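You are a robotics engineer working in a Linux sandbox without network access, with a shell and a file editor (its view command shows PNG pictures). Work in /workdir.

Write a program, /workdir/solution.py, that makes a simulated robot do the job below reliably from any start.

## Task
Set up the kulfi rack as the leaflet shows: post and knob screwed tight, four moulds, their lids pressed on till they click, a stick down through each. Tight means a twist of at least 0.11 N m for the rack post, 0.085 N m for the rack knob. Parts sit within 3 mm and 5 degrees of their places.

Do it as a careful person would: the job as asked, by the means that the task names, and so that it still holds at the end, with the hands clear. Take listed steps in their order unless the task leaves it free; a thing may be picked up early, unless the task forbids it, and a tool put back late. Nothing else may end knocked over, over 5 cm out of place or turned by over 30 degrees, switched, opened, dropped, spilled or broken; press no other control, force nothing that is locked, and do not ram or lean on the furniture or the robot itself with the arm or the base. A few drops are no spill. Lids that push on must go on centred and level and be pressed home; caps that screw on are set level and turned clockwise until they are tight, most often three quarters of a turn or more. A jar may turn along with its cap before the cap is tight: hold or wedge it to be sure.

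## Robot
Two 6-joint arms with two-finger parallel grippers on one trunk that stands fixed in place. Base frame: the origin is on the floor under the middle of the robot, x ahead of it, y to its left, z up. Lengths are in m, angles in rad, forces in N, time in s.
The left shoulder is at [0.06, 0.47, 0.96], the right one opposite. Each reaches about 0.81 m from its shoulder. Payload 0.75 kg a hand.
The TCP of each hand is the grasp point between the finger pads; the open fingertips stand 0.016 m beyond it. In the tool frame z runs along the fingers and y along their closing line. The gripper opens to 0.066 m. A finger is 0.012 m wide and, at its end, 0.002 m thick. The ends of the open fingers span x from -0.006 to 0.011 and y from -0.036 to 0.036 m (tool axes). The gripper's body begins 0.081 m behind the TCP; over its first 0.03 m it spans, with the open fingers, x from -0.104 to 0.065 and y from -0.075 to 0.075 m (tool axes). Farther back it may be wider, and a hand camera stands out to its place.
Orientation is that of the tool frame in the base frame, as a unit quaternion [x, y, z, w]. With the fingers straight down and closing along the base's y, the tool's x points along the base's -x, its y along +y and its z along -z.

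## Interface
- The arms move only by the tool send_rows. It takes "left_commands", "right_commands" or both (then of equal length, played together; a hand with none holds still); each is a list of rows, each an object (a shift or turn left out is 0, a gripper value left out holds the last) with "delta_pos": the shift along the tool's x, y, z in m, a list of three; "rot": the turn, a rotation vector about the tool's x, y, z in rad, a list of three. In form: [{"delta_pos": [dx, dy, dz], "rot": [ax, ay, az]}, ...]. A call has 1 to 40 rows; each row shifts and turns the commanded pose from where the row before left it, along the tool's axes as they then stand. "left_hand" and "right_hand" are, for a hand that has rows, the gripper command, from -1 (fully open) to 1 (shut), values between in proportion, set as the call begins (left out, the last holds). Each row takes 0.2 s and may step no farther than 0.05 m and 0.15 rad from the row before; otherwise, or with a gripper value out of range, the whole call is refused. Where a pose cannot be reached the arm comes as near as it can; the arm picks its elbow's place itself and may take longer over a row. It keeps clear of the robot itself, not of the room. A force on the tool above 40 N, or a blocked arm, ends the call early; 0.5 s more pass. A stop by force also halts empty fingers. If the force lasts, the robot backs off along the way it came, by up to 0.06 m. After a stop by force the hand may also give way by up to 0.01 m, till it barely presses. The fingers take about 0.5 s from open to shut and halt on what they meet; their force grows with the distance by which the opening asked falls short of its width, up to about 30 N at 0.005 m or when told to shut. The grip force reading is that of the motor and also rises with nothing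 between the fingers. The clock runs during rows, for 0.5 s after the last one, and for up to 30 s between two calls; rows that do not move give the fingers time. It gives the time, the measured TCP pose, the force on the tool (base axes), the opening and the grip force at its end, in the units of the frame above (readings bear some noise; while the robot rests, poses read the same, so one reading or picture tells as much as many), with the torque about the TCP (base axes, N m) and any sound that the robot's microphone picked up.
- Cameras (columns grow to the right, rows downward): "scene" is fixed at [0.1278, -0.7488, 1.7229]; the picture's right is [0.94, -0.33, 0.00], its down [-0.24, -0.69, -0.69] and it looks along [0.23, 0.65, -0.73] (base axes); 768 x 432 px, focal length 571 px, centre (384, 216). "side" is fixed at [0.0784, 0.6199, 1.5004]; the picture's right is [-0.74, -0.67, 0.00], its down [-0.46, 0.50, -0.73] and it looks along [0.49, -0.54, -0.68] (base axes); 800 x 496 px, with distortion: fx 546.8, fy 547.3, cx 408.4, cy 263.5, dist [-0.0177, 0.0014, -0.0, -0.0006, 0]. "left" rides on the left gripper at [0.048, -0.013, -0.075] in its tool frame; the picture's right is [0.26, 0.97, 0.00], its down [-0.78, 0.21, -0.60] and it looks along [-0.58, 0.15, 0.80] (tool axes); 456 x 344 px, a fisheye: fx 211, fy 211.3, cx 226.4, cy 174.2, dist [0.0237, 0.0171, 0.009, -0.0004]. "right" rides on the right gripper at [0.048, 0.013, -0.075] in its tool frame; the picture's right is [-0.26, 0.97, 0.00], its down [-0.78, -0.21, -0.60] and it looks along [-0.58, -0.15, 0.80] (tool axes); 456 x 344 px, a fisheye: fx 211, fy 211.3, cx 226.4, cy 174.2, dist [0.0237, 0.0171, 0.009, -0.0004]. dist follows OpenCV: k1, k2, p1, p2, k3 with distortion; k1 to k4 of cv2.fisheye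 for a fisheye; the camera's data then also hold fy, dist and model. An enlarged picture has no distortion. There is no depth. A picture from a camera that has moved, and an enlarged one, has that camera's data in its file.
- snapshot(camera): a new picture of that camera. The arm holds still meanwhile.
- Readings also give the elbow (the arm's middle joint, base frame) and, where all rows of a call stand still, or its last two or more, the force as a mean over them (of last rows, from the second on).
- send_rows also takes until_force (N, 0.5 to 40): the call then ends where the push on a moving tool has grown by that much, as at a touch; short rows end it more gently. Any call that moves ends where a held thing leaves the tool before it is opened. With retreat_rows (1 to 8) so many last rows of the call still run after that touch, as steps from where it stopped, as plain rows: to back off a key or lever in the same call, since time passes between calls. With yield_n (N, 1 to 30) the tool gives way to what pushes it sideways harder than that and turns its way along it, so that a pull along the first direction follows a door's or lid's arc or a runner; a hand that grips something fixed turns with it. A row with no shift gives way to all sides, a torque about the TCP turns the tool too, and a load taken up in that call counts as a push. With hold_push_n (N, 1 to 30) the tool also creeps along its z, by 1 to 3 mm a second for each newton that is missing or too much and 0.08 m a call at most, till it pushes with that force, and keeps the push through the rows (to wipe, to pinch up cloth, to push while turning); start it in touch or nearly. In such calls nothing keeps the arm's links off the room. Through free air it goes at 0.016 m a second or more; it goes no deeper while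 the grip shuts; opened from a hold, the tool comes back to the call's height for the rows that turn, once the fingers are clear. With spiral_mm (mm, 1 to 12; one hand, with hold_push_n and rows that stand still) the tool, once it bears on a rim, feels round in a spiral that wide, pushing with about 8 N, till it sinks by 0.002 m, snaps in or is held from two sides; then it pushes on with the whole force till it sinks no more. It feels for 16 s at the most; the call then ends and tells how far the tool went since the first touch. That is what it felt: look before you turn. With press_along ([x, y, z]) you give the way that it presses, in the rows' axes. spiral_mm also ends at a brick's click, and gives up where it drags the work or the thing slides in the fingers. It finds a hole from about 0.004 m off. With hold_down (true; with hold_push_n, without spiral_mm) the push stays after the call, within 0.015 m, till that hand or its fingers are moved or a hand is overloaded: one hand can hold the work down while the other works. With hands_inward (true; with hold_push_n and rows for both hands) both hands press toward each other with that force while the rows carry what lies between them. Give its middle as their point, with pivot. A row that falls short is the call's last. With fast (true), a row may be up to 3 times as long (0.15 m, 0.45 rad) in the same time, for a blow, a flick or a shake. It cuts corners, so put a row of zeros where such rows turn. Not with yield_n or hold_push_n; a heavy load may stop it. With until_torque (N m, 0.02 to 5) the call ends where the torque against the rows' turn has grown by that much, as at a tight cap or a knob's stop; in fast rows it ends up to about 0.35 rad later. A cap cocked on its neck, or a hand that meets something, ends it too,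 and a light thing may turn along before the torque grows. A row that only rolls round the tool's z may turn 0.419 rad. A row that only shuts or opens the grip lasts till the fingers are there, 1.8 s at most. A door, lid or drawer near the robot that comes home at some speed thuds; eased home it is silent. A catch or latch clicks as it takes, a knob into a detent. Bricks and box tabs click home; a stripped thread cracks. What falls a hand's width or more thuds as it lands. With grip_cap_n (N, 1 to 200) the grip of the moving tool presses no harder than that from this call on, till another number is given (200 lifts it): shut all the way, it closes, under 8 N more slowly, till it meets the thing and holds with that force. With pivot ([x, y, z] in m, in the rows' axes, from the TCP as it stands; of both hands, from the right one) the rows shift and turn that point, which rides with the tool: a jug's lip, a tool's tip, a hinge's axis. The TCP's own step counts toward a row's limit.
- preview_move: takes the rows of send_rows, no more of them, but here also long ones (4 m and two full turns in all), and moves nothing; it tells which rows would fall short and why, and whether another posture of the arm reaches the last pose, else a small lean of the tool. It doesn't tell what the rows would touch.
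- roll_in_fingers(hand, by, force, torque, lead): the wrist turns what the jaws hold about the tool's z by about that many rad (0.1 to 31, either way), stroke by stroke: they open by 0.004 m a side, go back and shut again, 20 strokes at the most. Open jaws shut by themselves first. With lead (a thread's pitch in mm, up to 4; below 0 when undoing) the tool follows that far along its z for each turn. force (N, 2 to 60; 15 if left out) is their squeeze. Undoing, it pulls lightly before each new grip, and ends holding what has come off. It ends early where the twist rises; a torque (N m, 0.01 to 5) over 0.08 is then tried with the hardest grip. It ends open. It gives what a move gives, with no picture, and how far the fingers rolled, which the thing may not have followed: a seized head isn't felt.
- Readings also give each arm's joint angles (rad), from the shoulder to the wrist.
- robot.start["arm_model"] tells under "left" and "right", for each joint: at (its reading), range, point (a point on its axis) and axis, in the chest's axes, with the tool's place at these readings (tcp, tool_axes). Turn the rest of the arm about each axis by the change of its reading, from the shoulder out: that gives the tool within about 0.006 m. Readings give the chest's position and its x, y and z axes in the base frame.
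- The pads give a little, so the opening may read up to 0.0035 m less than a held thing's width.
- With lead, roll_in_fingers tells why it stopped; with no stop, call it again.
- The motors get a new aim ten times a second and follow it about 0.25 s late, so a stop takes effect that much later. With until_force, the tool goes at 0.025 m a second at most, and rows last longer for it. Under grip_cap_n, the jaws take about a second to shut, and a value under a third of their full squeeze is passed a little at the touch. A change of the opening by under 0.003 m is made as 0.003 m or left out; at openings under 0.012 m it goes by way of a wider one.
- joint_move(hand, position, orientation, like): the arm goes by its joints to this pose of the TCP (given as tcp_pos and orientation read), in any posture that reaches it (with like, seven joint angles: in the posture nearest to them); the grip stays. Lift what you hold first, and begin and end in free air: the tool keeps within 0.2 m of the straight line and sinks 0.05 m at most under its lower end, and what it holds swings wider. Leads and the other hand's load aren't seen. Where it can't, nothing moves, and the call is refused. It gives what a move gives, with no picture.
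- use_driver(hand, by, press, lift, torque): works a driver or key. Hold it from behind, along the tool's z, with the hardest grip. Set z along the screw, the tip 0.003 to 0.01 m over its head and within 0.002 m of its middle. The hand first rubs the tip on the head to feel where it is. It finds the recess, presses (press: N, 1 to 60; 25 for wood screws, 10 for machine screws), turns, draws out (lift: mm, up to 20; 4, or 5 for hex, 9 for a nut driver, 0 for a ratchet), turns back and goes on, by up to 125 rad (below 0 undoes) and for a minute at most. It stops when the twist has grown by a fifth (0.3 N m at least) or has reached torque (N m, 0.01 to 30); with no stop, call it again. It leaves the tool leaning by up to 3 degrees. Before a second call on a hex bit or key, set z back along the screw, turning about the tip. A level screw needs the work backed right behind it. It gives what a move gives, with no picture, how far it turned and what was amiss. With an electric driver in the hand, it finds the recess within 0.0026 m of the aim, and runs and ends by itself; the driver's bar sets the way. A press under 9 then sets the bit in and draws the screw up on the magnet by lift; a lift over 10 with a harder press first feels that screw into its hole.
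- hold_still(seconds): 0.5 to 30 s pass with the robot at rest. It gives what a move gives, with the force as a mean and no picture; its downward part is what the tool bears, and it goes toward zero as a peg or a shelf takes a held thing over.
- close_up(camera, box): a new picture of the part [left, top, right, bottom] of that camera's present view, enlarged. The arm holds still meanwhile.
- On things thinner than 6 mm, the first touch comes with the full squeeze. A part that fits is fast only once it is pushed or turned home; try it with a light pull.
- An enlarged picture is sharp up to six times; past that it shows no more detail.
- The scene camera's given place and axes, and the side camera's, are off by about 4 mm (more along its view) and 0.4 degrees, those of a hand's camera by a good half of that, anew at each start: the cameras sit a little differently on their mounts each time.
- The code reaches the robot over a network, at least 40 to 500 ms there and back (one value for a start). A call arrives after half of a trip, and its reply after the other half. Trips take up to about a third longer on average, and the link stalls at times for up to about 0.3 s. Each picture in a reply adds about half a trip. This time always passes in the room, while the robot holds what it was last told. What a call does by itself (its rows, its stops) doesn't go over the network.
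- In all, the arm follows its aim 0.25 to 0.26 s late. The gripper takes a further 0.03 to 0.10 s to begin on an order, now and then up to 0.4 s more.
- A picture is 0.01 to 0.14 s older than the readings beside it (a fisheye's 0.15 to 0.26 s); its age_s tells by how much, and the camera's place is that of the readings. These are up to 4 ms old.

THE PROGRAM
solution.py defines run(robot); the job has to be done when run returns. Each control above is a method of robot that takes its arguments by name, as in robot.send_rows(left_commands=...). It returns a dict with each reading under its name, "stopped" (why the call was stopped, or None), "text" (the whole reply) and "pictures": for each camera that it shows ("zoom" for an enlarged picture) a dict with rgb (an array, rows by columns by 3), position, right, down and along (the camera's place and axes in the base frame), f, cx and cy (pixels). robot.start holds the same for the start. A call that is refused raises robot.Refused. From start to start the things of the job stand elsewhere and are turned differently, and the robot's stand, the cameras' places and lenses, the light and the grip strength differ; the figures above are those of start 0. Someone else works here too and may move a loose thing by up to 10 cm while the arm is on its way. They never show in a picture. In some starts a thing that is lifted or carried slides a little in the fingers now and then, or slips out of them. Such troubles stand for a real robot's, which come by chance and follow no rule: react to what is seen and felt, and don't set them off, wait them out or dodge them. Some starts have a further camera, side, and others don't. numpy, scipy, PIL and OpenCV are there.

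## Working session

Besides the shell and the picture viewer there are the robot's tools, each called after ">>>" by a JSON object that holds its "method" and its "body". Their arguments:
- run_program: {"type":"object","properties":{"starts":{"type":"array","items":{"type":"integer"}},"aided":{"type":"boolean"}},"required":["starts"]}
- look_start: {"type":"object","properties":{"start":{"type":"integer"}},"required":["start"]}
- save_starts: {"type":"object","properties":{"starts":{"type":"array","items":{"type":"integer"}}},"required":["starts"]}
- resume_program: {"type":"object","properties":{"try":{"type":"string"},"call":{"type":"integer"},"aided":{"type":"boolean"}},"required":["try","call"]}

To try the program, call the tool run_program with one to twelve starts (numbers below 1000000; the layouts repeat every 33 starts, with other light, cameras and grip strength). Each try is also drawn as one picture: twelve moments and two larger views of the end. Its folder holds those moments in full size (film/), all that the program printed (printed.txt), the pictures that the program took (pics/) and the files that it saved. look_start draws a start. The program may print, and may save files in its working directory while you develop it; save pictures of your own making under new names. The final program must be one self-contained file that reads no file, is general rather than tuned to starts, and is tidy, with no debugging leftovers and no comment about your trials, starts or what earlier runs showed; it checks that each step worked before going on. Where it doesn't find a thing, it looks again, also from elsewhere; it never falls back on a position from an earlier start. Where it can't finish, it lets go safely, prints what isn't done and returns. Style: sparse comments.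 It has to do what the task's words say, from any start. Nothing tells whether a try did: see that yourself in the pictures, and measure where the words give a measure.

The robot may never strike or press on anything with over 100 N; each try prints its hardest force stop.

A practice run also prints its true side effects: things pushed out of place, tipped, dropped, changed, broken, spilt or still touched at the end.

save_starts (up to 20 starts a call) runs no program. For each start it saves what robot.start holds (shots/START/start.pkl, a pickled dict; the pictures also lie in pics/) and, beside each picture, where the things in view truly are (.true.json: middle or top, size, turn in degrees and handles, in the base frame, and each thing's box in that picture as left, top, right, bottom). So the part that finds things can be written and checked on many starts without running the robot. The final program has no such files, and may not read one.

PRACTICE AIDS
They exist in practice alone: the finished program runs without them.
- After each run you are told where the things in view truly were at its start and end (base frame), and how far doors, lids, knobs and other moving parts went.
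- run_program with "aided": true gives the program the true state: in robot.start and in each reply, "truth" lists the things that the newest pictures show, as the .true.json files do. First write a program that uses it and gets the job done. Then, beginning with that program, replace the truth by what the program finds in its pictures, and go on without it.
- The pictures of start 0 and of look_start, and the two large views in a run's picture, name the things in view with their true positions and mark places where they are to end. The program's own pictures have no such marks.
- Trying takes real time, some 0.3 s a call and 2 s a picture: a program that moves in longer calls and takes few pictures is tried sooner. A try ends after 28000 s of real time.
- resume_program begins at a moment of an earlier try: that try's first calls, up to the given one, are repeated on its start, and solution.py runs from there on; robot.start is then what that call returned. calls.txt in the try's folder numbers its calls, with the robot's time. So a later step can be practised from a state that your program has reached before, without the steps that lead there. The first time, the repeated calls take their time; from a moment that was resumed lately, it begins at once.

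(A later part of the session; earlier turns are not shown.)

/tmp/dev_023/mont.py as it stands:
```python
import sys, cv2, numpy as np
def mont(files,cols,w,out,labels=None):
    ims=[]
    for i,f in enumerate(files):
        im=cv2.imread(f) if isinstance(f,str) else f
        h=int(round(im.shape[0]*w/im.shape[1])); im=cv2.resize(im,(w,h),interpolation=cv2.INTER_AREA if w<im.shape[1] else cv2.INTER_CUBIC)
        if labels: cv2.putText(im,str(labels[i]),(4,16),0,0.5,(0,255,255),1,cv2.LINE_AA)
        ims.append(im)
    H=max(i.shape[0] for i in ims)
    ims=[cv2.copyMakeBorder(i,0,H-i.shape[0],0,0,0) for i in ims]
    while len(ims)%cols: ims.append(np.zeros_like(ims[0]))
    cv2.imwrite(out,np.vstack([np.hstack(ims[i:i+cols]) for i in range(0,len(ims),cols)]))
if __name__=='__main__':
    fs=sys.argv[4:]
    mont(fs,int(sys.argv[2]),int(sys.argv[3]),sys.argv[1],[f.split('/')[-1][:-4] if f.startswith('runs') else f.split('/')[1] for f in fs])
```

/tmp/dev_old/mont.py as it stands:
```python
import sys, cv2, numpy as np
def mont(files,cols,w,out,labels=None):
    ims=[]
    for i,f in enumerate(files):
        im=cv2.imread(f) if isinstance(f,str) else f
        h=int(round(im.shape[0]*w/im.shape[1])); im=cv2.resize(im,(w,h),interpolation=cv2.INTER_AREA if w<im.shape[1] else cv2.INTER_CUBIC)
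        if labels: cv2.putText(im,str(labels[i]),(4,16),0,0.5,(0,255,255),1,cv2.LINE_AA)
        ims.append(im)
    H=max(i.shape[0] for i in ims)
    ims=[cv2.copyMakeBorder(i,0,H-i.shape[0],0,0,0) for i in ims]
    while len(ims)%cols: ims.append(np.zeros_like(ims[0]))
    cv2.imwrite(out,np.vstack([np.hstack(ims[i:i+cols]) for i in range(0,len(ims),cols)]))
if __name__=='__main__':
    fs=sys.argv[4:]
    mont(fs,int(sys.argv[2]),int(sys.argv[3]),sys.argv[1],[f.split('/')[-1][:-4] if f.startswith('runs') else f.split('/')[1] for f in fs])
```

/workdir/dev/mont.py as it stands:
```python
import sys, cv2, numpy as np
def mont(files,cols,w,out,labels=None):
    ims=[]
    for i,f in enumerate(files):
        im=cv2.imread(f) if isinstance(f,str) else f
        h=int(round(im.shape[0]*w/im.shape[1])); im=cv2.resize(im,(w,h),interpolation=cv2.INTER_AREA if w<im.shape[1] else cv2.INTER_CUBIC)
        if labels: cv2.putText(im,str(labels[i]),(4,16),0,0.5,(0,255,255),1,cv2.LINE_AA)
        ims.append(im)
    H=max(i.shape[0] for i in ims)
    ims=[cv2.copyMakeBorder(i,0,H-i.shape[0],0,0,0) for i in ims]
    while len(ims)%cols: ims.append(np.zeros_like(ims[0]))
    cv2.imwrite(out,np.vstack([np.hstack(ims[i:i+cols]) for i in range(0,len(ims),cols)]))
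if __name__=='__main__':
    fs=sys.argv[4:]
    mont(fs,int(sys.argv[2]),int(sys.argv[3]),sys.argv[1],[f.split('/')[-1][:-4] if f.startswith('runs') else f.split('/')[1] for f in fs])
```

```bash
cd /workdir && sed -n 421,840p dev/job.py; cat dev/devlog.py dev/stop.py dev/ed.py dev/off.py
```

```text
        point = mouth if watch() else None
        for height in .018, .011, .007, .005, .004:
            arm.move(self.aim(arm, mouth + Z * height))
            self.measure(arm, under, point)
            log('over', (part.pose @ part.foot - mouth) * 1000, part.pose.z)  #D
            if height < .015 and apart(part.pose @ part.foot, mouth) < within and part.pose.z[2] > np.cos(.035):
                break
        arm.move(self.aim(arm, mouth + Z * .003))
        log('over', (part.pose @ part.foot - mouth) * 1000, part.pose.z)  #D
        return mouth, point

    def enter(self, arm, mouth, depth, under, point):
        """Lowers the held part's foot that deep into a mouth, feeling round for it if need be."""
        part = arm.part
        sunk = lambda: mouth[2] - (part.pose @ part.foot)[2]
        arm.move(self.aim(arm, mouth - Z * (depth + .002)), step=.001, free=False)
        for radius in .001, .002, None:
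            self.measure(arm, under, point, .001, .02)
            log('enter', (part.pose @ part.foot - mouth) * 1000, part.pose.z)  #D
            if sunk() > .55 * depth and apart(part.pose @ part.foot, mouth) < .0025:
                return
            if radius and apart(part.pose @ part.foot, mouth) < .005:
                low = mouth - Z * (depth + .003)
                circle = [low + radius * (X * np.cos(a) + Y * np.sin(a)) for a in np.linspace(0, 2 * np.pi, 9)]
                arm.move(*[self.aim(arm, p) for p in circle + [low]], step=.001, free=False)
        raise Trouble(f'the {part.name} did not go in')

    def straddle(self, part):
        """Sets the open right hand upright round the post or the knob."""
        arm = self.right
        R = pointing(bearing(arm.shoulder, part.pose.p), 0)
        at = lambda height: Pose(part.pose @ [0, 0, part.height + part.depth + height], R)
        if np.linalg.norm(arm.pose.p - at(.045).p) > .012:
            self.go(arm, at(.045), part.opening, [at(0) @ turn for turn in turns(60)])
        self.check_rack(self.look(arm, {self.rack: lying(.003, .03)}))
        self.review()
        if self.in_way(self.rack.pose.p, .004):
            raise Trouble('something lies too near the rack')
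        arm.move(at(.02), opening=part.opening)
        self.look(arm)
        arm.move(at(.005))
        arm.settle(at(0), .0008)

    def leave_rack(self, doubt):
        """Lifts the open right hand, and finds the rack, whose turn is known only to within doubt."""
        arm = self.right
        arm.roll(-arm.angles[5])
        arm.move(arm.pose.shifted(Z * .045), step=.006)
        self.look(arm, only=[self.board, self.blocks] + self.unused(Mould))
        poses = [self.rack.pose @ Pose(R=about(2, a)) for a in np.arange(-doubt, doubt + .01, .2)]
        self.refine(self.rack, poses, self.sight, lying(.004, .08))
        self.check_rack(self.look(arm, {self.rack: lying(.002, .02)}))

    def clearance(self, body, spot):
        """How far a body keeps from the rack while that is slid to the spot and turned there."""
        P, way = body.points[::3, :2], np.linspace(self.rack.pose.p, spot, 8)[1:, :2]
        slid = np.abs((P[:, None] - way) @ self.rack.pose.R[:2, :2]).max(2).min() - .072
        return min(slid, np.linalg.norm(P - spot[:2], axis=1).min() - .102)

    def in_way(self, spot, margin):
        return [part for part in self.unused((Lid, Knob)) if not part.lost and self.clearance(part, spot) < margin]


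# ---------------------------------------------------------------- the job

class Job(Hands):
    spot = None

    def survey(self):
        self.find_board()
        for kind, seats in STORES.items():
            for part, seat in zip([part for part in self.parts if part.name == kind], seats):
                part.pose, part.lost = self.board.pose @ seat, False
        self.search(4)

    def choose_spot(self):
        """Where the rack is within easy reach of both arms and free to turn."""
        def cost(spot):
            free = min(self.clearance(body, spot) for body in [self.blocks, self.cradles] + self.unused(Mould))
            return (beyond(apart(spot, self.right.shoulder), .47, .03) + beyond(apart(spot, self.left.shoulder), .63, .05)
                    + beyond(-free, -.03, .01) + 1.2 * len(self.in_way(spot, .012)) + 3 * apart(spot, self.rack.pose.p))

        return min((self.board.pose @ [u, v, 0] for u in np.arange(-.09, .07, .015) for v in np.arange(-.2, .07, .015)), key=cost)

    def make_room(self, spot, margin):
        """Puts aside what lies in the rack's way."""
        for _ in range(5):
            self.search()
            if not (self.left.part or self.right.part or self.in_way(spot, margin)):
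                return
            self.put_aside(self.in_way(spot, margin), spot)
        raise Trouble('the way is still not clear')

    def choices(self, parts):
        """What each arm could best take, or what one holds, as (arm, part, holds)."""
        found = [(arm, arm.part, [(0, arm.part.local.inv)]) for arm in self.arms if arm.part]
        return found or [choice for choice in [(arm, *self.holds(arm, parts)) for arm in self.arms] if choice[2]]

    def put_aside(self, parts, spot):
        """Takes the handiest of the parts, or what is in hand, to a free place."""
        ways = [(cost, arm, part, grasp) for arm, part, holds in self.choices(parts) for cost, grasp in holds]
        found, limit = None, np.inf
        for cost, arm, part, grasp in sorted(ways, key=lambda way: way[0])[:8]:
            for price, place in self.free_places(part, spot, arm):
                if cost + price < limit:
                    total = cost + price + self.berth(arm, part, grasp, place, limit=limit - cost - price)[1]
                    if total < limit:
                        found, limit = (arm, part, grasp, place), total
        if not found:
            raise Trouble('no way to put a part aside')
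        arm, part, grasp, place = found
        log('## clear', part.name, part.pose, arm.name, place, limit)  #D
        if not arm.part:
            self.pick(arm, part, grasp)
        self.put_down(arm, place)

    def uncover(self, parts):
        """If the sticks hinder taking the parts, moves the worst of them to the post's empty block."""
        def cost(stick):
            stick.lost = True
            least = min([holds[0][0] for _, _, holds in self.choices(parts)], default=np.inf)
            stick.lost = False
            return least

        now, sticks = cost(Stick()), self.unused(Stick)
        if now > 3 and sticks and all(apart(stick.pose.p, self.board.pose @ STORES['post'][0].p) > .015 for stick in sticks):
            stick = min(sticks, key=cost)
            log('uncover', now, cost(stick))  #D
            if cost(stick) + 2.5 < now:
                self.put_aside([stick], self.spot)

    def free_places(self, part, spot, arm):
        """The best few places on the board for putting a part aside, as (cost, pose)."""
        if isinstance(part, (Stick, Post)):
            return [(0, self.board.pose @ STORES['post'][0])]
        user = self.left if isinstance(part, Knob) else self.right
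        others = np.vstack([body.points for body in self.things([part]) if body in self.parts + [self.blocks, self.cradles]])
        found = []
        for u, v in product(np.arange(-.14, .15, .02), np.arange(-.39, .4, .02)):
            place = self.board.pose @ Pose([u, v, 0])
            free = min(np.linalg.norm(others[:, :2] - place.p[:2], axis=1).min() - .025, apart(place.p, spot) - .14)
            reach = beyond(apart(place.p, user.shoulder), .4, .15) + beyond(apart(place.p, arm.shoulder), .5, .08)
            if free > .008 and reach < 12 and self.clearance(part.at(place), spot) > .02:
                found.append((reach + beyond(-free, -.05, .025) + 2 * apart(place.p, part.pose.p), place))
        return sorted(found, key=lambda pair: pair[0])[:6]

    def bring_rack(self):
        """Slides the rack to the work spot, by the web between two holes."""
        arm, rack = self.right, self.rack
        self.search()
        self.spot = self.choose_spot()
        log('spot', self.spot * 1000, [apart(self.spot, a.shoulder).round(3) for a in self.arms])  #D
        self.make_room(self.spot, .012)
        if apart(self.spot, rack.pose.p) < .01:
            return
        grasps = [turn @ Pose([-.038, 0, PLATE + .006], pointing(0, tilt)) for turn in turns(90) for tilt in range(0, 50, 10)]
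        shift = (self.spot - rack.pose.p) * [1, 1, 0]
        pose = self.room([rack]).best(arm, [rack.pose @ grasp for grasp in grasps], .058,
                                      extra=lambda pose: 5 * pose.z[2] + arm.strain(pose.shifted(shift)))[0]
        if not pose:
            raise Trouble('the rack is out of reach')
        grasp = rack.pose.inv @ pose
        self.go(arm, pose.shifted(Z * .05), .058, [pose, pose.shifted(shift)])
        self.check_rack(self.look(arm, {rack: lying(.003, .02)}))
        self.review()
        if self.in_way(self.spot, .006):
            raise Trouble('something lies in the way of the rack')
        arm.settle((rack.pose @ grasp).shifted(Z * .022), .0015, .003)
        self.look(arm)
        arm.move(rack.pose @ grasp)
        arm.grip(0)
        if not .028 < arm.opening < .039:
            raise Trouble('the fingers missed the rack')
        held = arm.pose.inv @ rack.pose
        try:
            arm.move(arm.pose.shifted((self.spot - rack.pose.p) * [1, 1, 0] + Z * .002), step=.005, free=False)
        finally:
            pose = arm.pose @ held
            rack.pose = Pose([*pose.p[:2], BOARD_TOP], swing(pose.z, Z) @ pose.R)
        arm.grip(.058)
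        arm.move(arm.pose.shifted(Z * .05), step=.006, still=2)
        self.check_rack(self.look(arm, {rack: lying(.005, .06)}))
        if apart(self.spot, rack.pose.p) > .02:
            raise Trouble('the rack did not come along')

    def seat(self, kind, hole):
        return self.rack.pose @ Pose([*hole, kind.level])

    def below(self, kind, hole):
        """What a part of that kind is put on."""
        parts = [part for part in self.parts if part.hole == hole and part.carrier is self.rack]
        return {Knob: parts, Stick: [part for part in parts if isinstance(part, Lid)]}.get(kind) or parts + [self.rack]

    def fetch(self, kind):
        """Takes a part of that kind in hand, after turning the rack if need be; returns the arm and the hole to fill."""
        taken = [part.hole for part in self.parts if isinstance(part, kind) and part.carrier is self.rack]
        holes = [hole for hole in ([(0, 0)] if kind in (Post, Knob) else HOLES) if hole not in taken]
        if any(arm.part and not isinstance(arm.part, kind) for arm in self.arms):
            self.put_aside([], self.spot)
        self.search()
        if kind is Lid:
            self.uncover(self.unused(Lid))
        for may_turn in kind not in (Post, Knob) and not self.right.part, False, False:
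            self.search()
            hands = self.choices(self.unused(kind))
            if not hands:
                raise Trouble(f'no way to take a {kind.__name__.lower()}')
            easiest = min(hands, key=lambda hand: hand[2][0][0])
            ways = []
            for (arm, part, holds), hole in product(hands, holes):
                way = (easiest[2][0][0] + 3 if may_turn else np.inf,)
                for cost, grasp in holds:
                    if cost < way[0]:
                        cost += self.berth(arm, part, grasp, self.seat(kind, hole), self.below(kind, hole), way[0] - cost)[1]
                        way = (cost, arm, part, grasp, hole) if cost < way[0] else way
                ways += [way] * (len(way) > 1)
            log('plan', kind.__name__, easiest[0].name, easiest[2][0][0], [(round(float(w[0]), 1), w[1].name[0]) for w in ways])  #D
            if ways:
                far = lambda way: apart(self.seat(kind, way[4]).p, way[1].shoulder)
                _, arm, part, grasp, hole = min(ways, key=lambda way: way[0] - 30 * far(way) * may_turn)
                if not arm.part:
                    self.pick(arm, part, grasp)
                return arm, hole
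            if kind in (Lid, Knob) and not may_turn or kind is Lid and easiest[2][0][0] > 1 and len(easiest[2]) < 5:
                self.put_aside([easiest[1]], self.spot)
            elif may_turn:
                self.offer(easiest[0], holes)
        raise Trouble(f'no way to bring a {kind.__name__.lower()} to its place')

    def offer(self, arm, holes):
        """Turns the rack by its knob, always the way that tightens, till these holes face the arm."""
        def aside(turn):
            at = self.rack.pose
            angles = [bearing(at.p, at @ [*hole, 0]) - turn - bearing(at.p, arm.shoulder) for hole in holes]
            return sorted(abs((a + 180) % 360 - 180) for a in angles)[:2][-1] + turn / 50

        angle, knob, hand = np.radians(min(range(15, 266, 5), key=aside)), self.parts[1], self.right
        log('## spin', np.degrees(angle))  #D
        if not self.left.part:
            self.make_room(self.rack.pose.p, .006)
        self.straddle(knob)
        hand.roll(-angle / 2 - hand.angles[5])
        hand.grip(0)
        back = (self.spot - self.rack.pose.p) * [1, 1, 0]
        hand.move(hand.pose.shifted(Z * .007 + unit(back) * min(np.linalg.norm(back), .005)), free=False)
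        before = hand.angles[5]
        try:
            hand.roll(angle, .15)
        finally:
            self.rack.pose = self.rack.pose @ Pose(R=about(2, before - hand.angles[5]))
        hand.grip(knob.opening)
        self.leave_rack(.2)

    def confirm(self, arm, part, hole, height=0.):
        """Looks whether a part that was let go sits in its seat, or that far above it; if not, it counts as lying about."""
        seat = self.seat(type(part), hole).shifted(Z * height)
        top = seat @ (part.foot + Z * (part.entry + .01))
        fit = self.look(arm, {self.rack: lying(.001, .01), part: np.diag([.001, .001, .003, .03, .03, .001])}, focus=(top, .06))
        seat = self.seat(type(part), hole).shifted(Z * height)
        off, share = seat.inv @ part.pose, fit.seen(part)
        log('left at', off, share)  #D
        part.hole = hole
        if share < .2 or abs(off.p[2]) > .004 or off.z[2] < np.cos(.12):
            part.ride(None)
            part.lost = share < .2
            raise Trouble(f'the {part.name} does not sit right')
        part.pose = seat

    def set_on(self, kind):
        """Stands the post or the knob on its stud."""
        arm, hole = self.fetch(kind)
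        part, under, height = arm.part, self.below(kind, hole), kind.entry - kind.catch
        mouth, point = self.hover(arm, self.seat(kind, hole), under, .0008)
        self.enter(arm, mouth, part.catch, under, point)
        self.let_go(arm, self.rack, self.seat(kind, hole).shifted(Z * height))
        part.turned = 0
        self.confirm(arm if point is None else self.other(arm), part, hole, height)

    def screw(self, part):
        """Turns the post or the knob down, till it is so tight that the rack turns along under the hand's push."""
        arm = self.right
        if part.carrier is not self.rack:
            self.set_on(type(part))
        self.make_room(self.rack.pose.p, .006)
        self.straddle(part)
        arm.roll(-2.4 - arm.angles[5])
        twist = lambda: arm.reply['right_wrist_torque'][2]
        tight = False
        while not tight and part.turned < part.thread + 14:
            for i, angle in enumerate([4.8] if part.turned + 6 < part.thread else [1.2] * 4):
                part.turned += arm.roll(angle, .4, .00016, .0015 * (i == 0), None if i else 0)
                log('  turned', part.turned, twist(), arm.opening * 1000)  #D
                if not arm.holds(part):
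                    part.ride(None)
                    part.lost = True
                    raise Trouble(f'the {part.name} is not on its stud')
                if twist() > .13:
                    tight = self.tighten(twist)
                    break
            arm.send([arm.aim @ Pose(-Z * .0015)] * (1 + 4 * tight), part.opening if tight else None)
            if not tight:
                arm.roll(-2.4 - arm.angles[5], opening=part.opening - .008)
        part.local = Pose(Z * (part.level + (part.entry - part.catch) * (part.turned < .7 * part.thread)))
        self.leave_rack(.8)
        if not tight or part.turned < .7 * part.thread:
            part.turned = 0
            raise Trouble(f'the {part.name} did not screw down')

    def tighten(self, twist):
        """Pushes harder, which holds the rack better, till the twist is well over what is asked."""
        arm, pushed = self.right, 0
        for push in 0, .003, .003, .004:
            if arm.angles[5] < 2.65:
                arm.roll(.25, .1, press=push)
                pushed += push
                log('  twist', twist())  #D
                if twist() > .21 or twist() < .09:
                    break
        tight = twist() > .21
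        arm.send([arm.aim @ Pose(-Z * pushed)])
        return tight

    def put_mould(self):
        arm, hole = self.fetch(Mould)
        part, seat = arm.part, self.seat(Mould, hole)
        mouth = self.hover(arm, seat, [self.rack], .004, False)[0]
        arm.move(self.aim(arm, seat @ part.foot + Z * .04))
        self.measure(arm, [self.rack])
        arm.move(self.aim(arm, seat @ part.foot + Z * part.drop), step=.003, free=False)
        log('foot', part.drop, (part.pose.p - seat.p) * 1000, part.pose.z)  #D
        if (part.pose @ part.foot)[2] > mouth[2] - .04:
            raise Trouble('the mould did not go in')
        self.let_go(arm, self.rack, seat)
        self.confirm(arm, part, hole)

    def put_lid(self):
        arm, hole = self.fetch(Lid)
        part, seat, under = arm.part, self.seat(Lid, hole), self.below(Lid, hole)
        mouth, point = self.hover(arm, seat, under, .001)
        self.enter(arm, mouth, .006, under, point)
        home = self.aim(arm, seat.p)
        for newtons in 12, 22, 27, 32, 36:
            arm.press(home, newtons)
            if 'snap' in arm.reply['text'] or 'click' in arm.reply['text']:
                break
        else:
            raise Trouble('the lid did not click')
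        log('snap', newtons, (part.pose.p - seat.p) * 1000)  #D
        arm.press(home, newtons + 3)
        arm.press(arm.pose, 0)
        self.let_go(arm, self.rack, seat)
        self.confirm(arm if point is None else self.other(arm), part, hole)

    def put_stick(self):
        arm, hole = self.fetch(Stick)
        part, seat, under = arm.part, self.seat(Stick, hole), self.below(Stick, hole)
        mouth, point = self.hover(arm, seat, under, .0012)
        self.enter(arm, mouth, .012, under, point)
        arm.move(self.aim(arm, seat.p + Z * .008), free=False)
        for beyond_seat in .003, .008, .014:
            arm.move(self.aim(arm, seat.p - Z * beyond_seat), step=.002, free=False)
            log('foot', (part.pose.p - seat.p) * 1000, part.pose.z)  #D
            if part.pose.p[2] < seat.p[2] + .0015:
                break
        if part.pose.p[2] > seat.p[2] + .006:
            raise Trouble('the stick did not go down')
        self.let_go(arm, self.rack, seat)
        self.confirm(arm if point is None else self.other(arm), part, hole)

    def recover(self):
        """Brings the hands back into free air, with what they still hold."""
        for arm in self.arms:
            arm.sync()
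            if arm.part and not arm.holds(arm.part):
                arm.part.ride(None)
                arm.part.lost, arm.part = True, None
            if not arm.part and arm.squeeze > 5:
                arm.grip(min(arm.opening + .02, WIDEST))
            if arm.pose.p[2] < arm.clear - .005:
                arm.move(arm.pose.shifted(Z * (arm.clear - arm.pose.p[2])), step=.005, free=False)

    def attempt(self, step, tries=6):
        for again in range(tries):
            try:
                if again:
                    self.recover()
                step()
                return True
            except (Trouble, self.robot.Refused) as trouble:
                self.trouble = trouble
                log('TROUBLE', trouble)  #D
        return False

    def stand_down(self):
        for arm in self.arms:
            if arm.part:
                self.put_down(arm, arm.part.origin)
        for arm in self.arms:
            self.park(arm)

    def run(self):
        post, knob = self.parts[:2]
        steps = [('finding the parts', self.survey), ('bringing the rack within reach', self.bring_rack),
                 ('the post', partial(self.screw, post)), ('the knob', partial(self.screw, knob))]
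        steps += [(f'{name} {n}', step) for name, step in (('mould', self.put_mould), ('lid', self.put_lid), ('stick', self.put_stick))
                  for n in range(1, 5)]
        self.recover()
        for i, (name, step) in enumerate(steps):
            mark(self, name)  #D
            if not self.attempt(step):
                print(f'Stopped, as {self.trouble}. Not done:', ', '.join(name for name, _ in steps[i:]))
                self.attempt(self.recover, 1)
                break
        else:
            print('The kulfi rack is set up.')
        self.attempt(self.stand_down, 3)


def run(robot):
    Job(robot).run()
import pickle, time, traceback
LOG=open('log.txt','w'); REC=[]; FR=[]; NOW=[0]; TRUTH={}
def fmt(x):
    if isinstance(x,Pose): return f'<{np.round(x.p*1000,1).tolist()} z{np.round(x.z,3).tolist()}>'.replace(', ',' ')
    if isinstance(x,np.ndarray): return '['+' '.join(f'{v:.4g}' for v in np.round(x.ravel(),3 if abs(x).max()<1.01 else 2 if abs(x).max()<7 else 1)+0)+']'
    if isinstance(x,(float,np.floating)): return f'{x:.3g}'
    if isinstance(x,(tuple,list)): return '('+' '.join(fmt(v) for v in x)+')'
    return str(x)
def log(*a): print(*[fmt(x) for x in a],file=LOG,flush=True)
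def trace(A,what,*a):
    r=A.reply; e=A.aim.twist_to(A.read); NOW[0]=r['time_s']
    extra=[l for l in r['text'].split('\n') if not l.startswith(('left_','right_','chest','time_s','left joints','right joints'))]
    log(' .',round(r['time_s']),A.name[0],what,*[x for x in a if x],(A.pose.p*1000).round(1),'lag',(e[:3]*1000).round(),'F',A.force.round(),'Tz',r[A.name+'_wrist_torque'][2],'op',round(A.opening*1e4)/10,round(A.squeeze),*extra)
def record(A,pic,box,reply,cam=None):
    pic=dict(pic); pic['rgb']=cv2.imencode('.jpg',np.ascontiguousarray(pic['rgb'][...,::-1]),[1,93,cv2.IMWRITE_JPEG_SAMPLING_FACTOR,0x111111])[1]
    REC.append(dict(pic=pic,cam=cam or A.name,zoom=box,arm=A.name,op=A.opening,hand=(A.pose.p,A.pose.R),eye=(A.camera()[0].p,A.camera()[0].R),truth=reply.get('truth'),t=NOW[0]))
def sighted(A,f,before,free):
    t=before.twist_to(f.camera.pose); o=f.outlines[0]
    REC[-1].update(eye=(f.camera.pose.p,f.camera.pose.R),uv=o.uv.astype(np.float32),w=f.weight.astype(np.float32),bodies=[(b.name,b.pose.p,b.pose.R) for b in f.bodies],before=(before.p,before.R))
    log('pic',len(REC)-1,A.name[0],'zoom' if REC[-1]['zoom'] else '',(t[:3]*1000).round(1),np.degrees(t[3:]).round(1),len(f.weight),round(float(f.weight.mean()),2) if len(f.weight) else 0,*[(b.name,b.pose,int((f.owner==f.bodies.index(b)).sum()),round(float(f.seen(b)),2)) for b in free])
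def friction(A,free,start):
    q=A.angles; FR.append(dict(arm=A.name,q=q,load=A.loads(q),lag=A.joints(A.aim)[0]-q,side=A.side.copy(),free=free,moved=q-start,slack=A.slack.copy()))
STOP=None
def mark(J,name):
    log('##',name,'t',round(NOW[0]),'cpu',round(time.process_time()))
    if name==STOP: raise Trouble('stop')
def run(robot):
    try: Job(robot).run()
    except Exception: log(traceback.format_exc()); print('CRASH',traceback.format_exc()[-150:])
    finally:
        mark(None,'end'); pickle.dump(dict(rec=REC,start=robot.start,fr=FR),open('rec.pkl','wb'))
STOP='the post'
def sub(p,*pairs):
    p='/workdir/dev/'+p; s=open(p).read()
    for a,b in pairs:
        assert s.count(a)==1,(p,a,s.count(a))
        s=s.replace(a,b)
    open(p,'w').write(s)
import sys,pickle,json,glob,os,time; os.makedirs('/tmp/off',exist_ok=True); os.chdir('/tmp/off')
exec(compile(open('/workdir/solution.py').read(),'/workdir/solution.py','exec'))
np.set_printoptions(suppress=True,precision=3,linewidth=200)
class R0:
    Refused=KeyError
    def __init__(s,n): s.start=pickle.load(open(f'/workdir/shots/{n%33}/start.pkl','rb'))
def job(n):
    J=Job(R0(n)); th={}
    for f in glob.glob(f'/workdir/shots/{n%33}/pics/*.true.json'):
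        for t in json.load(open(f))['things']: th[(t['name'],tuple(t['centre']))]=t
    T=list(th.values()); B=[t for t in T if t['name']=='green parts board'][0]['centre']; J.board.pose=B=Pose([B[0],B[1],.742])
    J.rack.pose,J.rack.lost=B@Pose([.05,0,0]),False
    for kind,seats in STORES.items():
        for p,s in zip([p for p in J.parts if p.name==kind],seats): p.pose,p.lost=B@s,False
    L=J.unused(Lid)
    for t in T:
        c=np.array(t['centre'])
        if t['name']=='rack knob': J.parts[1].pose,J.parts[1].lost=Pose([c[0],c[1],.742]),False
        if t['name']=='mould lid': R=rot(Y*np.radians(t['tilt'])); p=L.pop(); p.pose,p.lost=Pose(c-.011*R[:,2],R),False
    return J
```

```bash
cd /workdir && ls tries 2>/dev/null | tail -30; ls; cat dev/lg.sh dev/ctx.sh dev/dbg.py; cat dev/mock.py
```

```text
__pycache__
dev
out
pics
runs
shots
solution.py
start0
# lg.sh RUN [grep -v pattern]
cat /workdir/runs/$1*/log.txt | awk '!/^ \. / || /heard|stopp/' | grep -Ev "${2:-^pic|go miss|^mount}" | cut -c1-${3:-200}
# ctx.sh RUN PATTERN before after [nth] [width]
f=$(ls /workdir/runs/$1*/log.txt | head -1); n=$(grep -nE "$2" $f | sed -n "${5:-1}p" | cut -d: -f1); sed -n "$((n-$3)),$((n+$4))p" $f | sed -E 's/ z\[-?0.0 -?0.0 1.0\]//g; s/ Tz [-0-9.]+//' | cut -c1-${6:-150}
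import sys,pickle,json,glob; sys.path.insert(0,'/workdir/dev')
exec(open('/workdir/dev/vis.py').read()); exec(open('/workdir/dev/mdl.py').read())
from mont import mont
np.set_printoptions(suppress=True,linewidth=200)
def things(start):
    th={}
    for f in glob.glob(f'/workdir/shots/{start%33}/pics/*.true.json'):
        for t in json.load(open(f))['things']: th[(t['name'],tuple(t['centre']))]=t
    return list(th.values())
def world(start):
    T=things(start); B=[t for t in T if t['name']=='green parts board'][0]['centre']; B=Pose([B[0],B[1],.742])
    W=[Body('board',BOARD,B),Body('table',TABLE,B),Body('blocks',BLOCKS,B)]
    for t in T:
        c=np.array(t['centre']); n=t['name']
        if n=='kulfi rack': W.append(Body('rack',RACK,Pose([c[0],c[1],.742])))
        if n=='rack post': W.append(Body('post',POST,Pose([c[0],c[1],.742])))
        if n=='rack knob': W.append(Body('knob',KNOB,Pose([c[0],c[1],.742])))
        if n=='bamboo stick': W.append(Body('stick',STICK,Pose([c[0],c[1],.742])))
        if n=='kulfi mould': W.append(Body('mould',MOULD,Pose(c+[.0355,0,0],swing(Z,X))))
        if n=='mould lid':
            R=rot(Y*np.radians(t['tilt'])); W.append(Body('lid',LID,Pose(c-.011*R[:,2],R)))
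    return W
def mount(start,name):
    m=start['arm_model'][name]; T=Pose(np.array(m['tcp'])+start['chest position'],Rotation.from_matrix(np.array(m['tool_axes']).T).as_matrix())
    return T.inv@View(start['pictures'][name]).read
def draw(fit,k=2,vi=0):
    v=fit.views[vi]; o=fit.outlines[vi]; n0=sum(len(x.P) for x in fit.outlines[:vi])
    im=cv2.resize(np.clip(v.rgb,0,255).astype(np.uint8)[...,::-1],None,fx=k,fy=k,interpolation=cv2.INTER_CUBIC)
    for u,w in zip((o.uv+.5)*k-.5,fit.weight[n0:]): cv2.circle(im,(int(u[0]*16),int(u[1]*16)),14,(255,0,0) if w>.5 else (0,0,255),-1,cv2.LINE_AA,4)
    return im

def load(run): return pickle.load(open(glob.glob(f'/workdir/runs/{run}*/rec.pkl')[0],'rb'))
def image(r,dots=True,w=456):
    im=cv2.imdecode(r['pic']['rgb'],1); k=w/im.shape[1]; im=cv2.resize(im,None,fx=k,fy=k,interpolation=cv2.INTER_CUBIC)
    if dots and 'uv' in r:
        for u,x in zip((r['uv']+.5)*k-.5,r['w']): cv2.circle(im,(int(u[0]*16),int(u[1]*16)),11,(255,0,0) if x>.5 else (0,0,255),-1,cv2.LINE_AA,4)
    return im
def show(run,idx,cols=4,w=456,dots=1,out='/tmp/a.png'):
    R=load(run)['rec']; idx=[i for i in idx if i<len(R)]
    mont([image(R[i],dots,w) for i in idx],cols,w,out,idx)
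if __name__=='__main__' and len(sys.argv)>2: show(sys.argv[1],eval(sys.argv[2]),*map(int,sys.argv[3:]))
SHAPES=dict(board=BOARD,blocks=BLOCKS,rack=RACK,table=TABLE,cradles=CRADLES,backdrop=BACKDROP,stand=STAND,post=POST,knob=KNOB,mould=MOULD,lid=LID,stick=STICK)
def view(r): return View({**r['pic'],'rgb':cv2.imdecode(r['pic']['rgb'],1)[...,::-1]})
def scene(r,otherop=.03):
    W=[]
    for n,p,R in r['bodies']:
        pc=SHAPES.get(n) or (fingers(r['op']) if n=='fingers' else fingers(otherop)[:2] if n=='tips' else fingers(otherop)[2:] if n=='hand' else None)
        if pc: W.append(Body(n,pc,Pose(p,R)))
    return W,Body('camera',[],Pose(*r['eye']))
"""Offline stand-in: python3 dev/mock.py START  (runs /workdir/solution.py in /tmp/mock/START)"""
import sys,os,pickle,json,glob,time,copy
import numpy as np, cv2
N=int(sys.argv[1]); D=f'/tmp/mock/{N}'; os.makedirs(D,exist_ok=True); os.chdir(D)
exec(compile(open('/tmp/sol_mock.py').read(),'/tmp/sol_mock.py','exec'))
rng=np.random.default_rng(N)
COL=np.array([[150,140,130],[120,160,125],[135,160,140],[160,155,100],[190,145,150],[25,28,28]],float)
class Mock:
    class Refused(Exception): pass
    def __init__(s):
        s.start=pickle.load(open(f'/workdir/shots/{N%33}/start.pkl','rb')); s.t=0; s.cpu=time.process_time(); s.used=0
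        th={}
        for f in glob.glob(f'/workdir/shots/{N%33}/pics/*.true.json'):
            for t in json.load(open(f))['things']: th[(t['name'],tuple(t['centre']))]=t
        T=list(th.values()); B=[t for t in T if t['name']=='green parts board'][0]['centre']; s.B=B=Pose([B[0],B[1],.742])
        s.fixed=[Body(n,p,B) for n,p in (('board',BOARD),('table',TABLE),('blocks',BLOCKS),('cradles',CRADLES),('backdrop',BACKDROP))]+[Body('stand',STAND)]
        s.rack=Body('rack',RACK,B@Pose([.05,0,0])); s.parts=[k(B@p) for k in (Post,Mould,Stick) for p in STORES[k.__name__.lower()]]
        for t in T:
            c=np.array(t['centre'])
            if t['name']=='rack knob': s.parts.append(Knob(Pose([c[0],c[1],.742])))
            if t['name']=='mould lid': R=rot(Y*np.radians(t['tilt'])); s.parts.append(Lid(Pose(c-.011*R[:,2],R)))
        assert len(s.parts)==14,len(s.parts)
        for p in s.parts: p.snapped=False; p.turned=0
        s.A={}
        for n in ('left','right'):
            a=s.A[n]=Arm(s,n); a.q=a.angles.copy(); a.aim=a.read; a.op=a.opening; a.held=None; a.tz=0; a.cmd=-1
            a.err=rng.normal(0,1,len(a.state))*a.SPREAD*.8; a.err[16:]=0; a.err[6:10]*=.3; a.hand=Body('h',[],a.corrected(a.read,a.err))
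        s.hits=set()
    def tick(s,dt):
        c=time.process_time(); s.t+=dt+.3+c-s.cpu; s.used+=c-s.cpu
    def reply(s,**k):
        r=dict(stopped=None,text=s.__dict__.pop('sound',''),time_s=s.t,pictures={}); r.update(k)
        for n,a in s.A.items():
            r.update({n+'_tcp_pos':a.read.p.tolist(),n+'_orientation':Rotation.from_matrix(a.read.R).as_quat().tolist(),n+'_force':[0,0,0],n+'_wrist_torque':[0,0,round(a.tz,2)],
              n+'_opening':a.op,n+'_grasp_force':30*(a.cmd>.99),n+'_joint angles':[0]*7})
        s.cpu=time.process_time(); return r
    def seat(s,p):
        holes=[(0,0)] if isinstance(p,(Post,Knob)) else HOLES
        return min((s.rack.pose@Pose([*h,p.level]) for h in holes),key=lambda q:apart(q.p,p.pose.p))
    def floor(s,p):
        seat=s.seat(p); off=apart(seat.p,p.pose@p.foot)
        if off<.02 and p.pose.z[2]>.95:
            if off>{'mould':.012,'stick':.005}.get(p.name,.002): return seat.p[2]+p.entry,None
            up=(p.entry-p.catch)*(1-p.turned/p.thread) if hasattr(p,'thread') else .003*(p.name=='lid' and not p.snapped)
            return seat.p[2]+up,seat
        if p.name=='stick' and apart(p.pose.p,s.B@STORES['post'][0].p)<.005: return .742,None
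        return (.742 if p.name in('lid','knob') and p.pose.z[2]>.999 else .72),None
    def step(s,a):
        q,far=a.joints(a.aim); assert far<.62,('reach',far)
        sag,band=a.play(a.q); band=np.array(band); old=a.hand.pose; q5=a.q[5]
        a.q=np.clip(a.q,q-sag-band,q-sag+band); a.read=a.chain(a.q)[0]; p=a.held; a.tz=0
        a.hand.pose=a.corrected(a.read,a.err)
        if p is s.rack: s.rack.pose=Pose([*p.pose.p[:2],.742],swing(p.pose.z,Z)@p.pose.R)
        elif p and p.carrier is s.rack:
            d=a.q[5]-q5; p.turned+=d; over=max(p.turned-p.thread,0); p.turned-=over
            s.rack.pose=s.rack.pose@Pose(R=about(2,-over)); a.tz=.25 if over else .03
            p.local=Pose(Z*(p.level+(p.entry-p.catch)*(1-p.turned/p.thread)))
        elif p:
            if p.name=='lid' and getattr(p,'eng',None) and p.pose.p[2]<p.eng.p[2]+p.entry:
                a.read=a.read.shifted((p.eng.p-p.pose.p)*[1,1,0]); a.q=a.joints(a.read)[0]; a.hand.pose=a.corrected(a.read,a.err)
            z,seat=s.floor(p); up=z-p.pose.p[2]; p.eng=seat if seat and p.pose.p[2]<seat.p[2]+p.entry else None
            if up>.006 and seat and p.name=='lid' and not p.snapped: p.snapped=True; s.sound='heard: snap'; up-=.003
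            if up>0: a.read=a.read.shifted(Z*up); a.q=a.joints(a.read)[0]; a.hand.pose=a.corrected(a.read,a.err)
        o=s.A['left' if a.name=='right' else 'right']
        near=[b for b in s.fixed+[s.rack]+s.parts if b is not p and not (p and p.carrier is s.rack and b is s.rack)]+o.bodies(o.hand.pose,o.op)
        O=Obstacles(near)
        for b in a.bodies(a.hand.pose,a.op)+([p] if p and p is not s.rack and not s.floor(p)[1] and p.pose.p[2]>.79 else []):
            g=O.gap([b],.001)
            if g<-.001 and (round(s.t),b.name,O.nearest) not in s.hits: s.hits.add((round(s.t),b.name,O.nearest)); log('   HIT',a.name,b.name,O.nearest,g*1000)
    def grip(s,a,cmd):
        a.cmd=cmd; want=(1-cmd)/2*.066
        if a.held and want>a.op:
            p,a.held=a.held,None
            if p is s.rack: p.ride(None)
            elif p.carrier is not s.rack:
                z,seat=s.floor(p); p.ride(s.rack if seat else None); log('   RELEASE',p.name,bool(seat),(p.pose.p[2]-z)*1000)
                p.pose=Pose([*(seat or p.pose).p[:2],z if seat else .742])
                if p.name=='stick' and not seat: p.pose=s.B@STORES['post'][0]@Pose(R=about(2,rng.uniform(0,6)))@Pose(-X*.004,about(1,.27))
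        if not a.held and cmd>.99:
            for p in s.parts:
                c=a.hand.pose.inv@(p.pose@(Z*p.height))
                if np.linalg.norm(c*[1,.5,.5]-[.002,0,.004])<.009:
                    log('   GRASP',p.name,c*1000); a.held=p; a.op=p.width-.0012
                    if not (p.carrier is s.rack and p.name in('post','knob')): p.ride(a.hand); p.local=p.local.shifted(-Y*c[1]).twisted(np.r_[0,0,0,rng.normal(0,.015,3)])
                    return
            c=s.rack.pose.inv@a.hand.pose.p
            if abs(c[2]-PLATE)<.02 and np.hypot(*c[:2])<.06: a.held=s.rack; s.rack.ride(a.hand); a.op=.0333; return
        if not a.held: a.op=want
    def send_rows(s,**k):
        (n,a),=[(n,a) for n,a in s.A.items() if n+'_commands' in k]; rows=k[n+'_commands']; s.tick(.2*len(rows)+.5)
        assert 1<=len(rows)<=40; json.dumps(k)
        if n+'_hand' in k: s.grip(a,k[n+'_hand'])
        for r in rows:
            w=np.array(r['rot']); assert np.linalg.norm(r['delta_pos'])<=.05 and np.linalg.norm(w)<=(.419 if np.hypot(*w[:2])<1e-6 else .15),r
            a.aim=a.aim@Pose(r['delta_pos'],rot(w)); s.step(a)
        return s.reply()
    def joint_move(s,hand,position,orientation,like):
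        s.tick(1); a=s.A[hand]; a.aim=Pose(position,Rotation.from_quat(orientation).as_matrix()); s.step(a); return s.reply()
    def shot(s,a,pic,size):
        v=View({**pic,'rgb':np.zeros((size[1],size[0],3))}); cam=a.hand.pose@a.eye(a.err); read=a.read@a.mount
        uv=np.mgrid[:size[1],:size[0]].reshape(2,-1).T[:,::-1]; o=s.A['left' if a.name=='right' else 'right']
        far,stuff,which=cast(s.fixed+[s.rack]+s.parts+[Body('f',fingers(a.op),a.hand.pose)]+o.bodies(o.hand.pose,o.op),cam.p,v.rays(uv)@cam.R.T)
        im=(COL[stuff]*np.r_[np.ones(3),.85,1,1,1,1+.15*np.sin(np.arange(30)*2.4)][which][:,None]).reshape(size[1],size[0],3)
        P=(v.rays(uv)@cam.R.T*far[:,None]).reshape(size[1],size[0],3); n=unit(1e3*np.cross(1e3*np.gradient(P,axis=0),np.gradient(P,axis=1)))
        im*=np.where(stuff.reshape(size[::-1])==STEEL,.55+.6*abs(n@[.5,.3,.8]),.7+.35*abs(n[...,2]))[...,None]
        im=np.clip(cv2.GaussianBlur(im,(0,0),.7)+rng.normal(0,2,im.shape),0,255).astype(np.uint8)
        return {**pic,'rgb':im,'position':read.p.tolist(),'right':read.R[:,0].tolist(),'down':read.R[:,1].tolist(),'along':read.R[:,2].tolist()}
    def snapshot(s,camera):
        s.tick(.2)
        return s.reply(pictures={camera:s.start['pictures'][camera] if camera=='scene' else s.shot(s.A[camera],s.start['pictures'][camera],(456,344))})
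    def close_up(s,camera,box):
        s.tick(.2); a=s.A[camera]; l,t,r,b=box; assert 0<=l<r<=456 and 0<=t<b<=344,box
        d=a.lens.rays([[l,t],[r,b],[l,b],[r,t]]); n=d[:,:2]/np.maximum(d[:,2:],.2); f=456/np.ptp(n,axis=0).max(); c=228-f*(n.max(0)+n.min(0))/2
        return s.reply(pictures={'zoom':s.shot(a,dict(f=f,cx=c[0],cy=c[1],position=[0,0,0],right=X,down=Y,along=Z),(456,456))})
M=Mock()
try: run(M)
finally:
    ok=sum(p.carrier is M.rack and (p.name!='lid' or p.snapped) and p.turned>=getattr(p,'thread',0) for p in M.parts)
    print('MOCK',N,'placed',ok,'t',round(M.t),'cpu',round(M.used),'pics',len(REC),'hits',len(M.hits))
```

```bash
cd /workdir && ls runs | tail -14; ls runs/023_start144 runs/023_start144/film; sh dev/ctx.sh 023_start144 TROUBLE 14 22 1 190
```

```text
021_start64
022_start34
023_start144
023_start33
023_start35
023_start36
023_start42
023_start43
023_start48
023_start53
023_start56
023_start60
023_start62
023_start64
runs/023_start144:
calls.txt
film
film.png
log.txt
pics
printed.txt
rec.pkl
solution.py

runs/023_start144/film:
00_0s.png
01_21s.png
02_48s.png
03_73s.png
04_98s.png
05_134s.png
06_177s.png
07_225s.png
08_286s.png
09_360s.png
10_449s.png
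11_534s.png
## mould 1 t 316 cpu 15
plan Mould left 0.987 ((2.7 l) (1.4 l))
 . 324 l send 23 open 0.060 [496.7 286.1 824.5] lag [-5 1 -7] F [-15 2 2] op 60.5 0
  go miss [1 0 0 2 2 -3] q [-0.18 0.97 1.11 -0.56 1.39 0.11]
pic 54 l  [2.4 -1.9 3.2] [0.2 0 0] 705 0.68 (mould <[479.0 258.1 774.6] z[1.0 0.003 0.001]> 164 0.63)
 . 327 l send 10 [498.7 272.6 798.2] lag [-4 4 -5] F [-10 3 3] op 60.5 0
pic 55 l  [0.4 -0.3 0.4] [0 0 0] 616 0.67 (mould <[479.0 257.9 774.6] z[1.0 0.003 0.001]> 178 0.62)
 . 329 l send 5 [497.4 264.1 784.4] lag [-5 3 -6] F [-12 4 4] op 60.5 0
 . 330 l send 3 [497 262.4 779.1] lag [-5 4 -6] F [-12 5 4] op 60.5 0
 . 332 l send 2 [498.1 261.6 778.8] lag [-3 4 -8] F [-11 3 3] op 60.5 0
 . 333 l send 2 [496.4 261.5 779.4] lag [-8 4 -24] F [11 -2 -6] op 60.5 0
at grasp [-1.17 0.28 -0.94 -4.88 6.33 -5.58]
 . 334 l send 4 open 0.000 [496.5 260.7 780.5] lag [-8 4 -23] F [11 -3 0] op 42.3 32
 . 337 l send 11 [496.5 260.9 820.6] lag [-7 3 -45] F [6 -2 1] op 0 25 stopped in row 8 (left hand): the held thing left the tool; the commanded pose is now the measured one
TROUBLE the left arm stopped: stopped in row 8 (left hand): the held thing left the tool; the commanded pose is now the measured one
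 . 338 l sync [497.2 260.6 820.7] lag [-5 2 -15] F [7 -2 -2] op 0 25
 . 340 l send 4 open 0.020 [497.1 260.6 820.6] lag [-5 2 -16] F [7 -1 0] op 20 0
 . 340 r sync [337.1 -99.2 1003] lag [0 0 -10] F [-3 -5 -3] op 56.6 0
 . 342 r send 4 [336.7 -99.5 1021] lag [-1 -1 -14] F [-4 -6 -5] op 56.6 0
watch left 6.67 True
pic 56 l  [0.1 -0.1 0.8] [0 0 0] 564 0.65
  found mould 1.12e-16 <[329.8 130.5 742.0]>
  found mould 1.08e-16 <[356.7 169.5 742.0]>
watch left 2 False
 . 345 l send 11 open 0.066 [517.6 238.9 963.1] lag [1 2 -23] F [15 -6 0] op 66 0
  go miss [-1 0 1 1 3 -3] q [-0.47 0.57 1.2 0 1.11 0]
pic 57 l  [0.6 -0.9 0.9] [0 -0.1 0] 282 0.7
pic 58 l  [-0.1 -0.1 0.1] [0 0 0] 281 0.71
  found mould 8.92e-17 <[344.7 196.5 742.0]>
  found mould 7.51e-17 <[350.6 241.5 742.0]>
watch left 2 False
 . 348 l send 9 open 0.066 [327.5 232.6 971.5] lag [2 0 -12] F [8 -7 0] op 66 0
  go miss [0 0 0 1 -1 0] q [-0.73 0.23 1.63 0 1.28 -0.52]
pic 59 l  [-1.7 1.1 0.2] [0 -0.1 0.1] 416 0.77
pic 60 l  [-0.3 0.1 -0.1] [0 0 0] 417 0.77
  found mould 1.85e-16 <[624.6 -355.0 742.0]>
  found mould 1.62e-16 <[645.9 -535.0 742.0]>
```

```bash
cd /workdir && sh dev/ctx.sh 023_start53 TROUBLE 42 6 1 190
```

```text
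 . 320 l send 3 [376.6 -35.2 950.9] lag [2 1 -6] F [-1 2 2] op 41 33
pic 52 l  [-0.2 0 0.3] [0 0 0] 293 0.69 (mould <[373.4 -39.3 932.5] z[0.0 0.006 1.0]> 151 0.58)
over [0.6 0.2 11.4] [0 0.006 1]
 . 322 l send 4 [374.8 -35.2 942.4] lag [1 1 -6] F [-1 1 4] op 41 32
over [-0.36 -0.02 2.23] [0 0.005 1]
 . 325 l send 13 [374.1 -35.9 896.9] lag [-2 -1 -6] F [-2 2 3] op 41 34
pic 53 l  [-0.5 -0.1 0.3] [-0.1 -0.1 0.1] 490 0.69 (mould <[370.9 -39.8 879.0] z[0.001 0.008 1.0]> 158 0.6)
 . 328 l send 14 [374.9 -36.1 861.2] lag [-3 1 -9] F [-10 10 5] op 41 33
foot 0.004 [-0.22 -0.18 3.89] [0.002 0.008 1]
 . 331 l send 4 open 0.054 [375.1 -36.2 861.5] lag [-3 1 -8] F [-5 3 1] op 54.1 0
 . 333 l send 8 [375.8 -36.6 899.2] lag [0 0 -30] F [11 -11 -7] op 54.1 0
pic 54 l zoom [0.5 -0.6 0.7] [0.1 0 0.1] 1128 0.68 (rack <[360.1 -92.7 741.9] z[0.001 0.002 1.0]> 499 0.72) (mould <[372.2 -41.3 838.6] z[-0.004 -0.013 1.0]> 151 0.58)
left at <[-1.2 -0.3 0.1] z[-0.012 -0.011 1.0]> 0.58
## mould 2 t 333 cpu 17
plan Mould left 0.987 ((1.7 l))
 . 342 l send 36 open 0.060 [437.2 286.7 832.2] lag [-2 0 -2] F [-11 3 2] op 60.1 0
  go miss [0 0 -3 -3 0 8] q [-0.29 0.78 1.38 -0.35 1.28 -0.09]
pic 55 l  [-0.3 0 0.2] [0.1 0 0] 581 0.67 (mould <[419.1 272.1 774.5] z[1.0 -0.0 0.002]> 172 0.53)
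 . 345 l send 10 [436.5 277.1 801.3] lag [-1 -1 -1] F [1 1 4] op 60.1 0
pic 56 l  [0.2 -0.2 0.5] [-0.1 -0.1 0] 550 0.63 (mould <[419.1 272.2 774.5] z[1.0 -0.0 0.002]> 185 0.5)
 . 347 l send 5 [436 275.1 785] lag [-5 1 -4] F [-9 3 3] op 60.1 0
 . 348 l send 3 [437 274.4 780.1] lag [-5 2 -4] F [-9 4 5] op 60.1 0
at grasp [-0.65 0.45 -0.87 0.01 3.65 2.05]
 . 350 l send 4 open 0.000 [437.6 273.3 780.5] lag [-4 1 -4] F [-4 3 5] op 41 33
 . 353 l send 11 [438 272.3 837.5] lag [-6 1 -22] F [3 -1 -7] op 41 33
pic 57 l  [-0.2 -0.1 -0.4] [0.1 0 0] 585 0.57 (mould <[417.3 268.7 831.6] z[1.0 0.014 -0.013]> 176 0.19)
pic 58 l  [0.1 0 0] [0 0 0] 579 0.61 (mould <[420.0 266.8 829.8] z[0.985 0.163 0.063]> 160 0.3)
 . 359 l send 22 [289.2 -72.3 975.2] lag [2 -1 -6] F [-2 6 2] op 41 33
  go miss [-2 1 0 -2 -7 -2] q [-1.43 0.7 1.32 1.34 0.88 -1.65]
pic 59 l  [0.2 -0.2 1.8] [0 0.1 0] 538 0.62 (mould <[292.6 -75.5 959.1] z[-0.002 -0.054 0.999]> 160 0.38)
 . 361 l send 8 [303.1 -76.9 957.8] lag [-1 -3 -5] F [0 -1 4] op 41 33
pic 60 l  [-0.2 -0.6 0.4] [-0.1 0 0] 246 0.52 (mould <[305.2 -81.0 940.4] z[0.003 0.003 1.0]> 155 0.37)
over [-3 -1.7 19] [0.003 0.003 1]
 . 363 l send 4 [304.8 -74.2 950.4] lag [0 -2 -5] F [-1 -1 3] op 41 34
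pic 61 l  [0 0.2 0.1] [0 0 0] 261 0.48 (mould <[306.5 -78.0 933.4] z[-0.001 0.003 1.0]> 157 0.31)
over [-1.4 1.3 12] [-0.001 0.003 1]
 . 364 l send 4 [304.6 -74.2 940.8] lag [-1 -2 -6] F [-1 -2 4] op 41 33
over [-0.28 1.33 1.77] [-0.001 0.002 1]
 . 368 l send 13 [304.6 -83.3 936.3] lag [-1 -10 35] F [-5 9 24] op 41.6 33
pic 62 l  [-0.9 -0.1 0.4] [-0.1 0 0] 270 0.46 (mould <[307.3 -87.2 918.1] z[-0.059 0.045 0.997]> 146 0.21)
pic 63 l  [0.1 0.2 0] [-0.1 0 0] 283 0.58 (mould <[305.9 -87.3 919.0] z[-0.156 -0.064 0.986]> 157 0.42)
 . 373 l send 27 [309.2 -86.3 938.6] lag [1 -16 80] F [0 -2 1] op 41.8 33 stops so far: 1, the hardest at 44 N stopped in row 21 (left hand): the force on the tool passed its limit at 44 N (
TROUBLE the left arm stopped: stopped in row 21 (left hand): the force on the tool passed its limit at 44 N (the readings are from after the stop); the commanded pose is now the measured one
 . 374 l sync [308.6 -85.5 938.5] lag [-1 -2 -11] F [1 -12 2] op 41.8 34 stops so far: 1, the hardest at 44 N
 . 376 l send 9 [307.1 -81.1 963] lag [-2 2 -35] F [-2 -1 -8] op 41.6 33 stops so far: 1, the hardest at 44 N
 . 377 r sync [298.5 -419.9 1038] lag [-3 -1 -6] F [-6 -2 -6] op 55.4 0 stops so far: 1, the hardest at 44 N
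plan Mould left 0 ((0.3 l))
 . 380 l send 14 [291.3 -72.8 973.9] lag [0 -3 -3] F [-2 -2 4] op 41.6 33 stops so far: 1, the hardest at 44 N
  go miss [-2 2 1 -6 -9 -4] q [-1.47 0.94 0.87 1.13 1.35 -1.81]
```

```bash
cd /workdir && python3 dev/dbg.py 023_start53 '[56,57,58,59,60,62,63,64]' 4 400 && cp /tmp/a.png /tmp/b.png && python3 dev/dbg.py 023_start144 '[55,56,57,58]' 2 600
```

```text
(no output)
```

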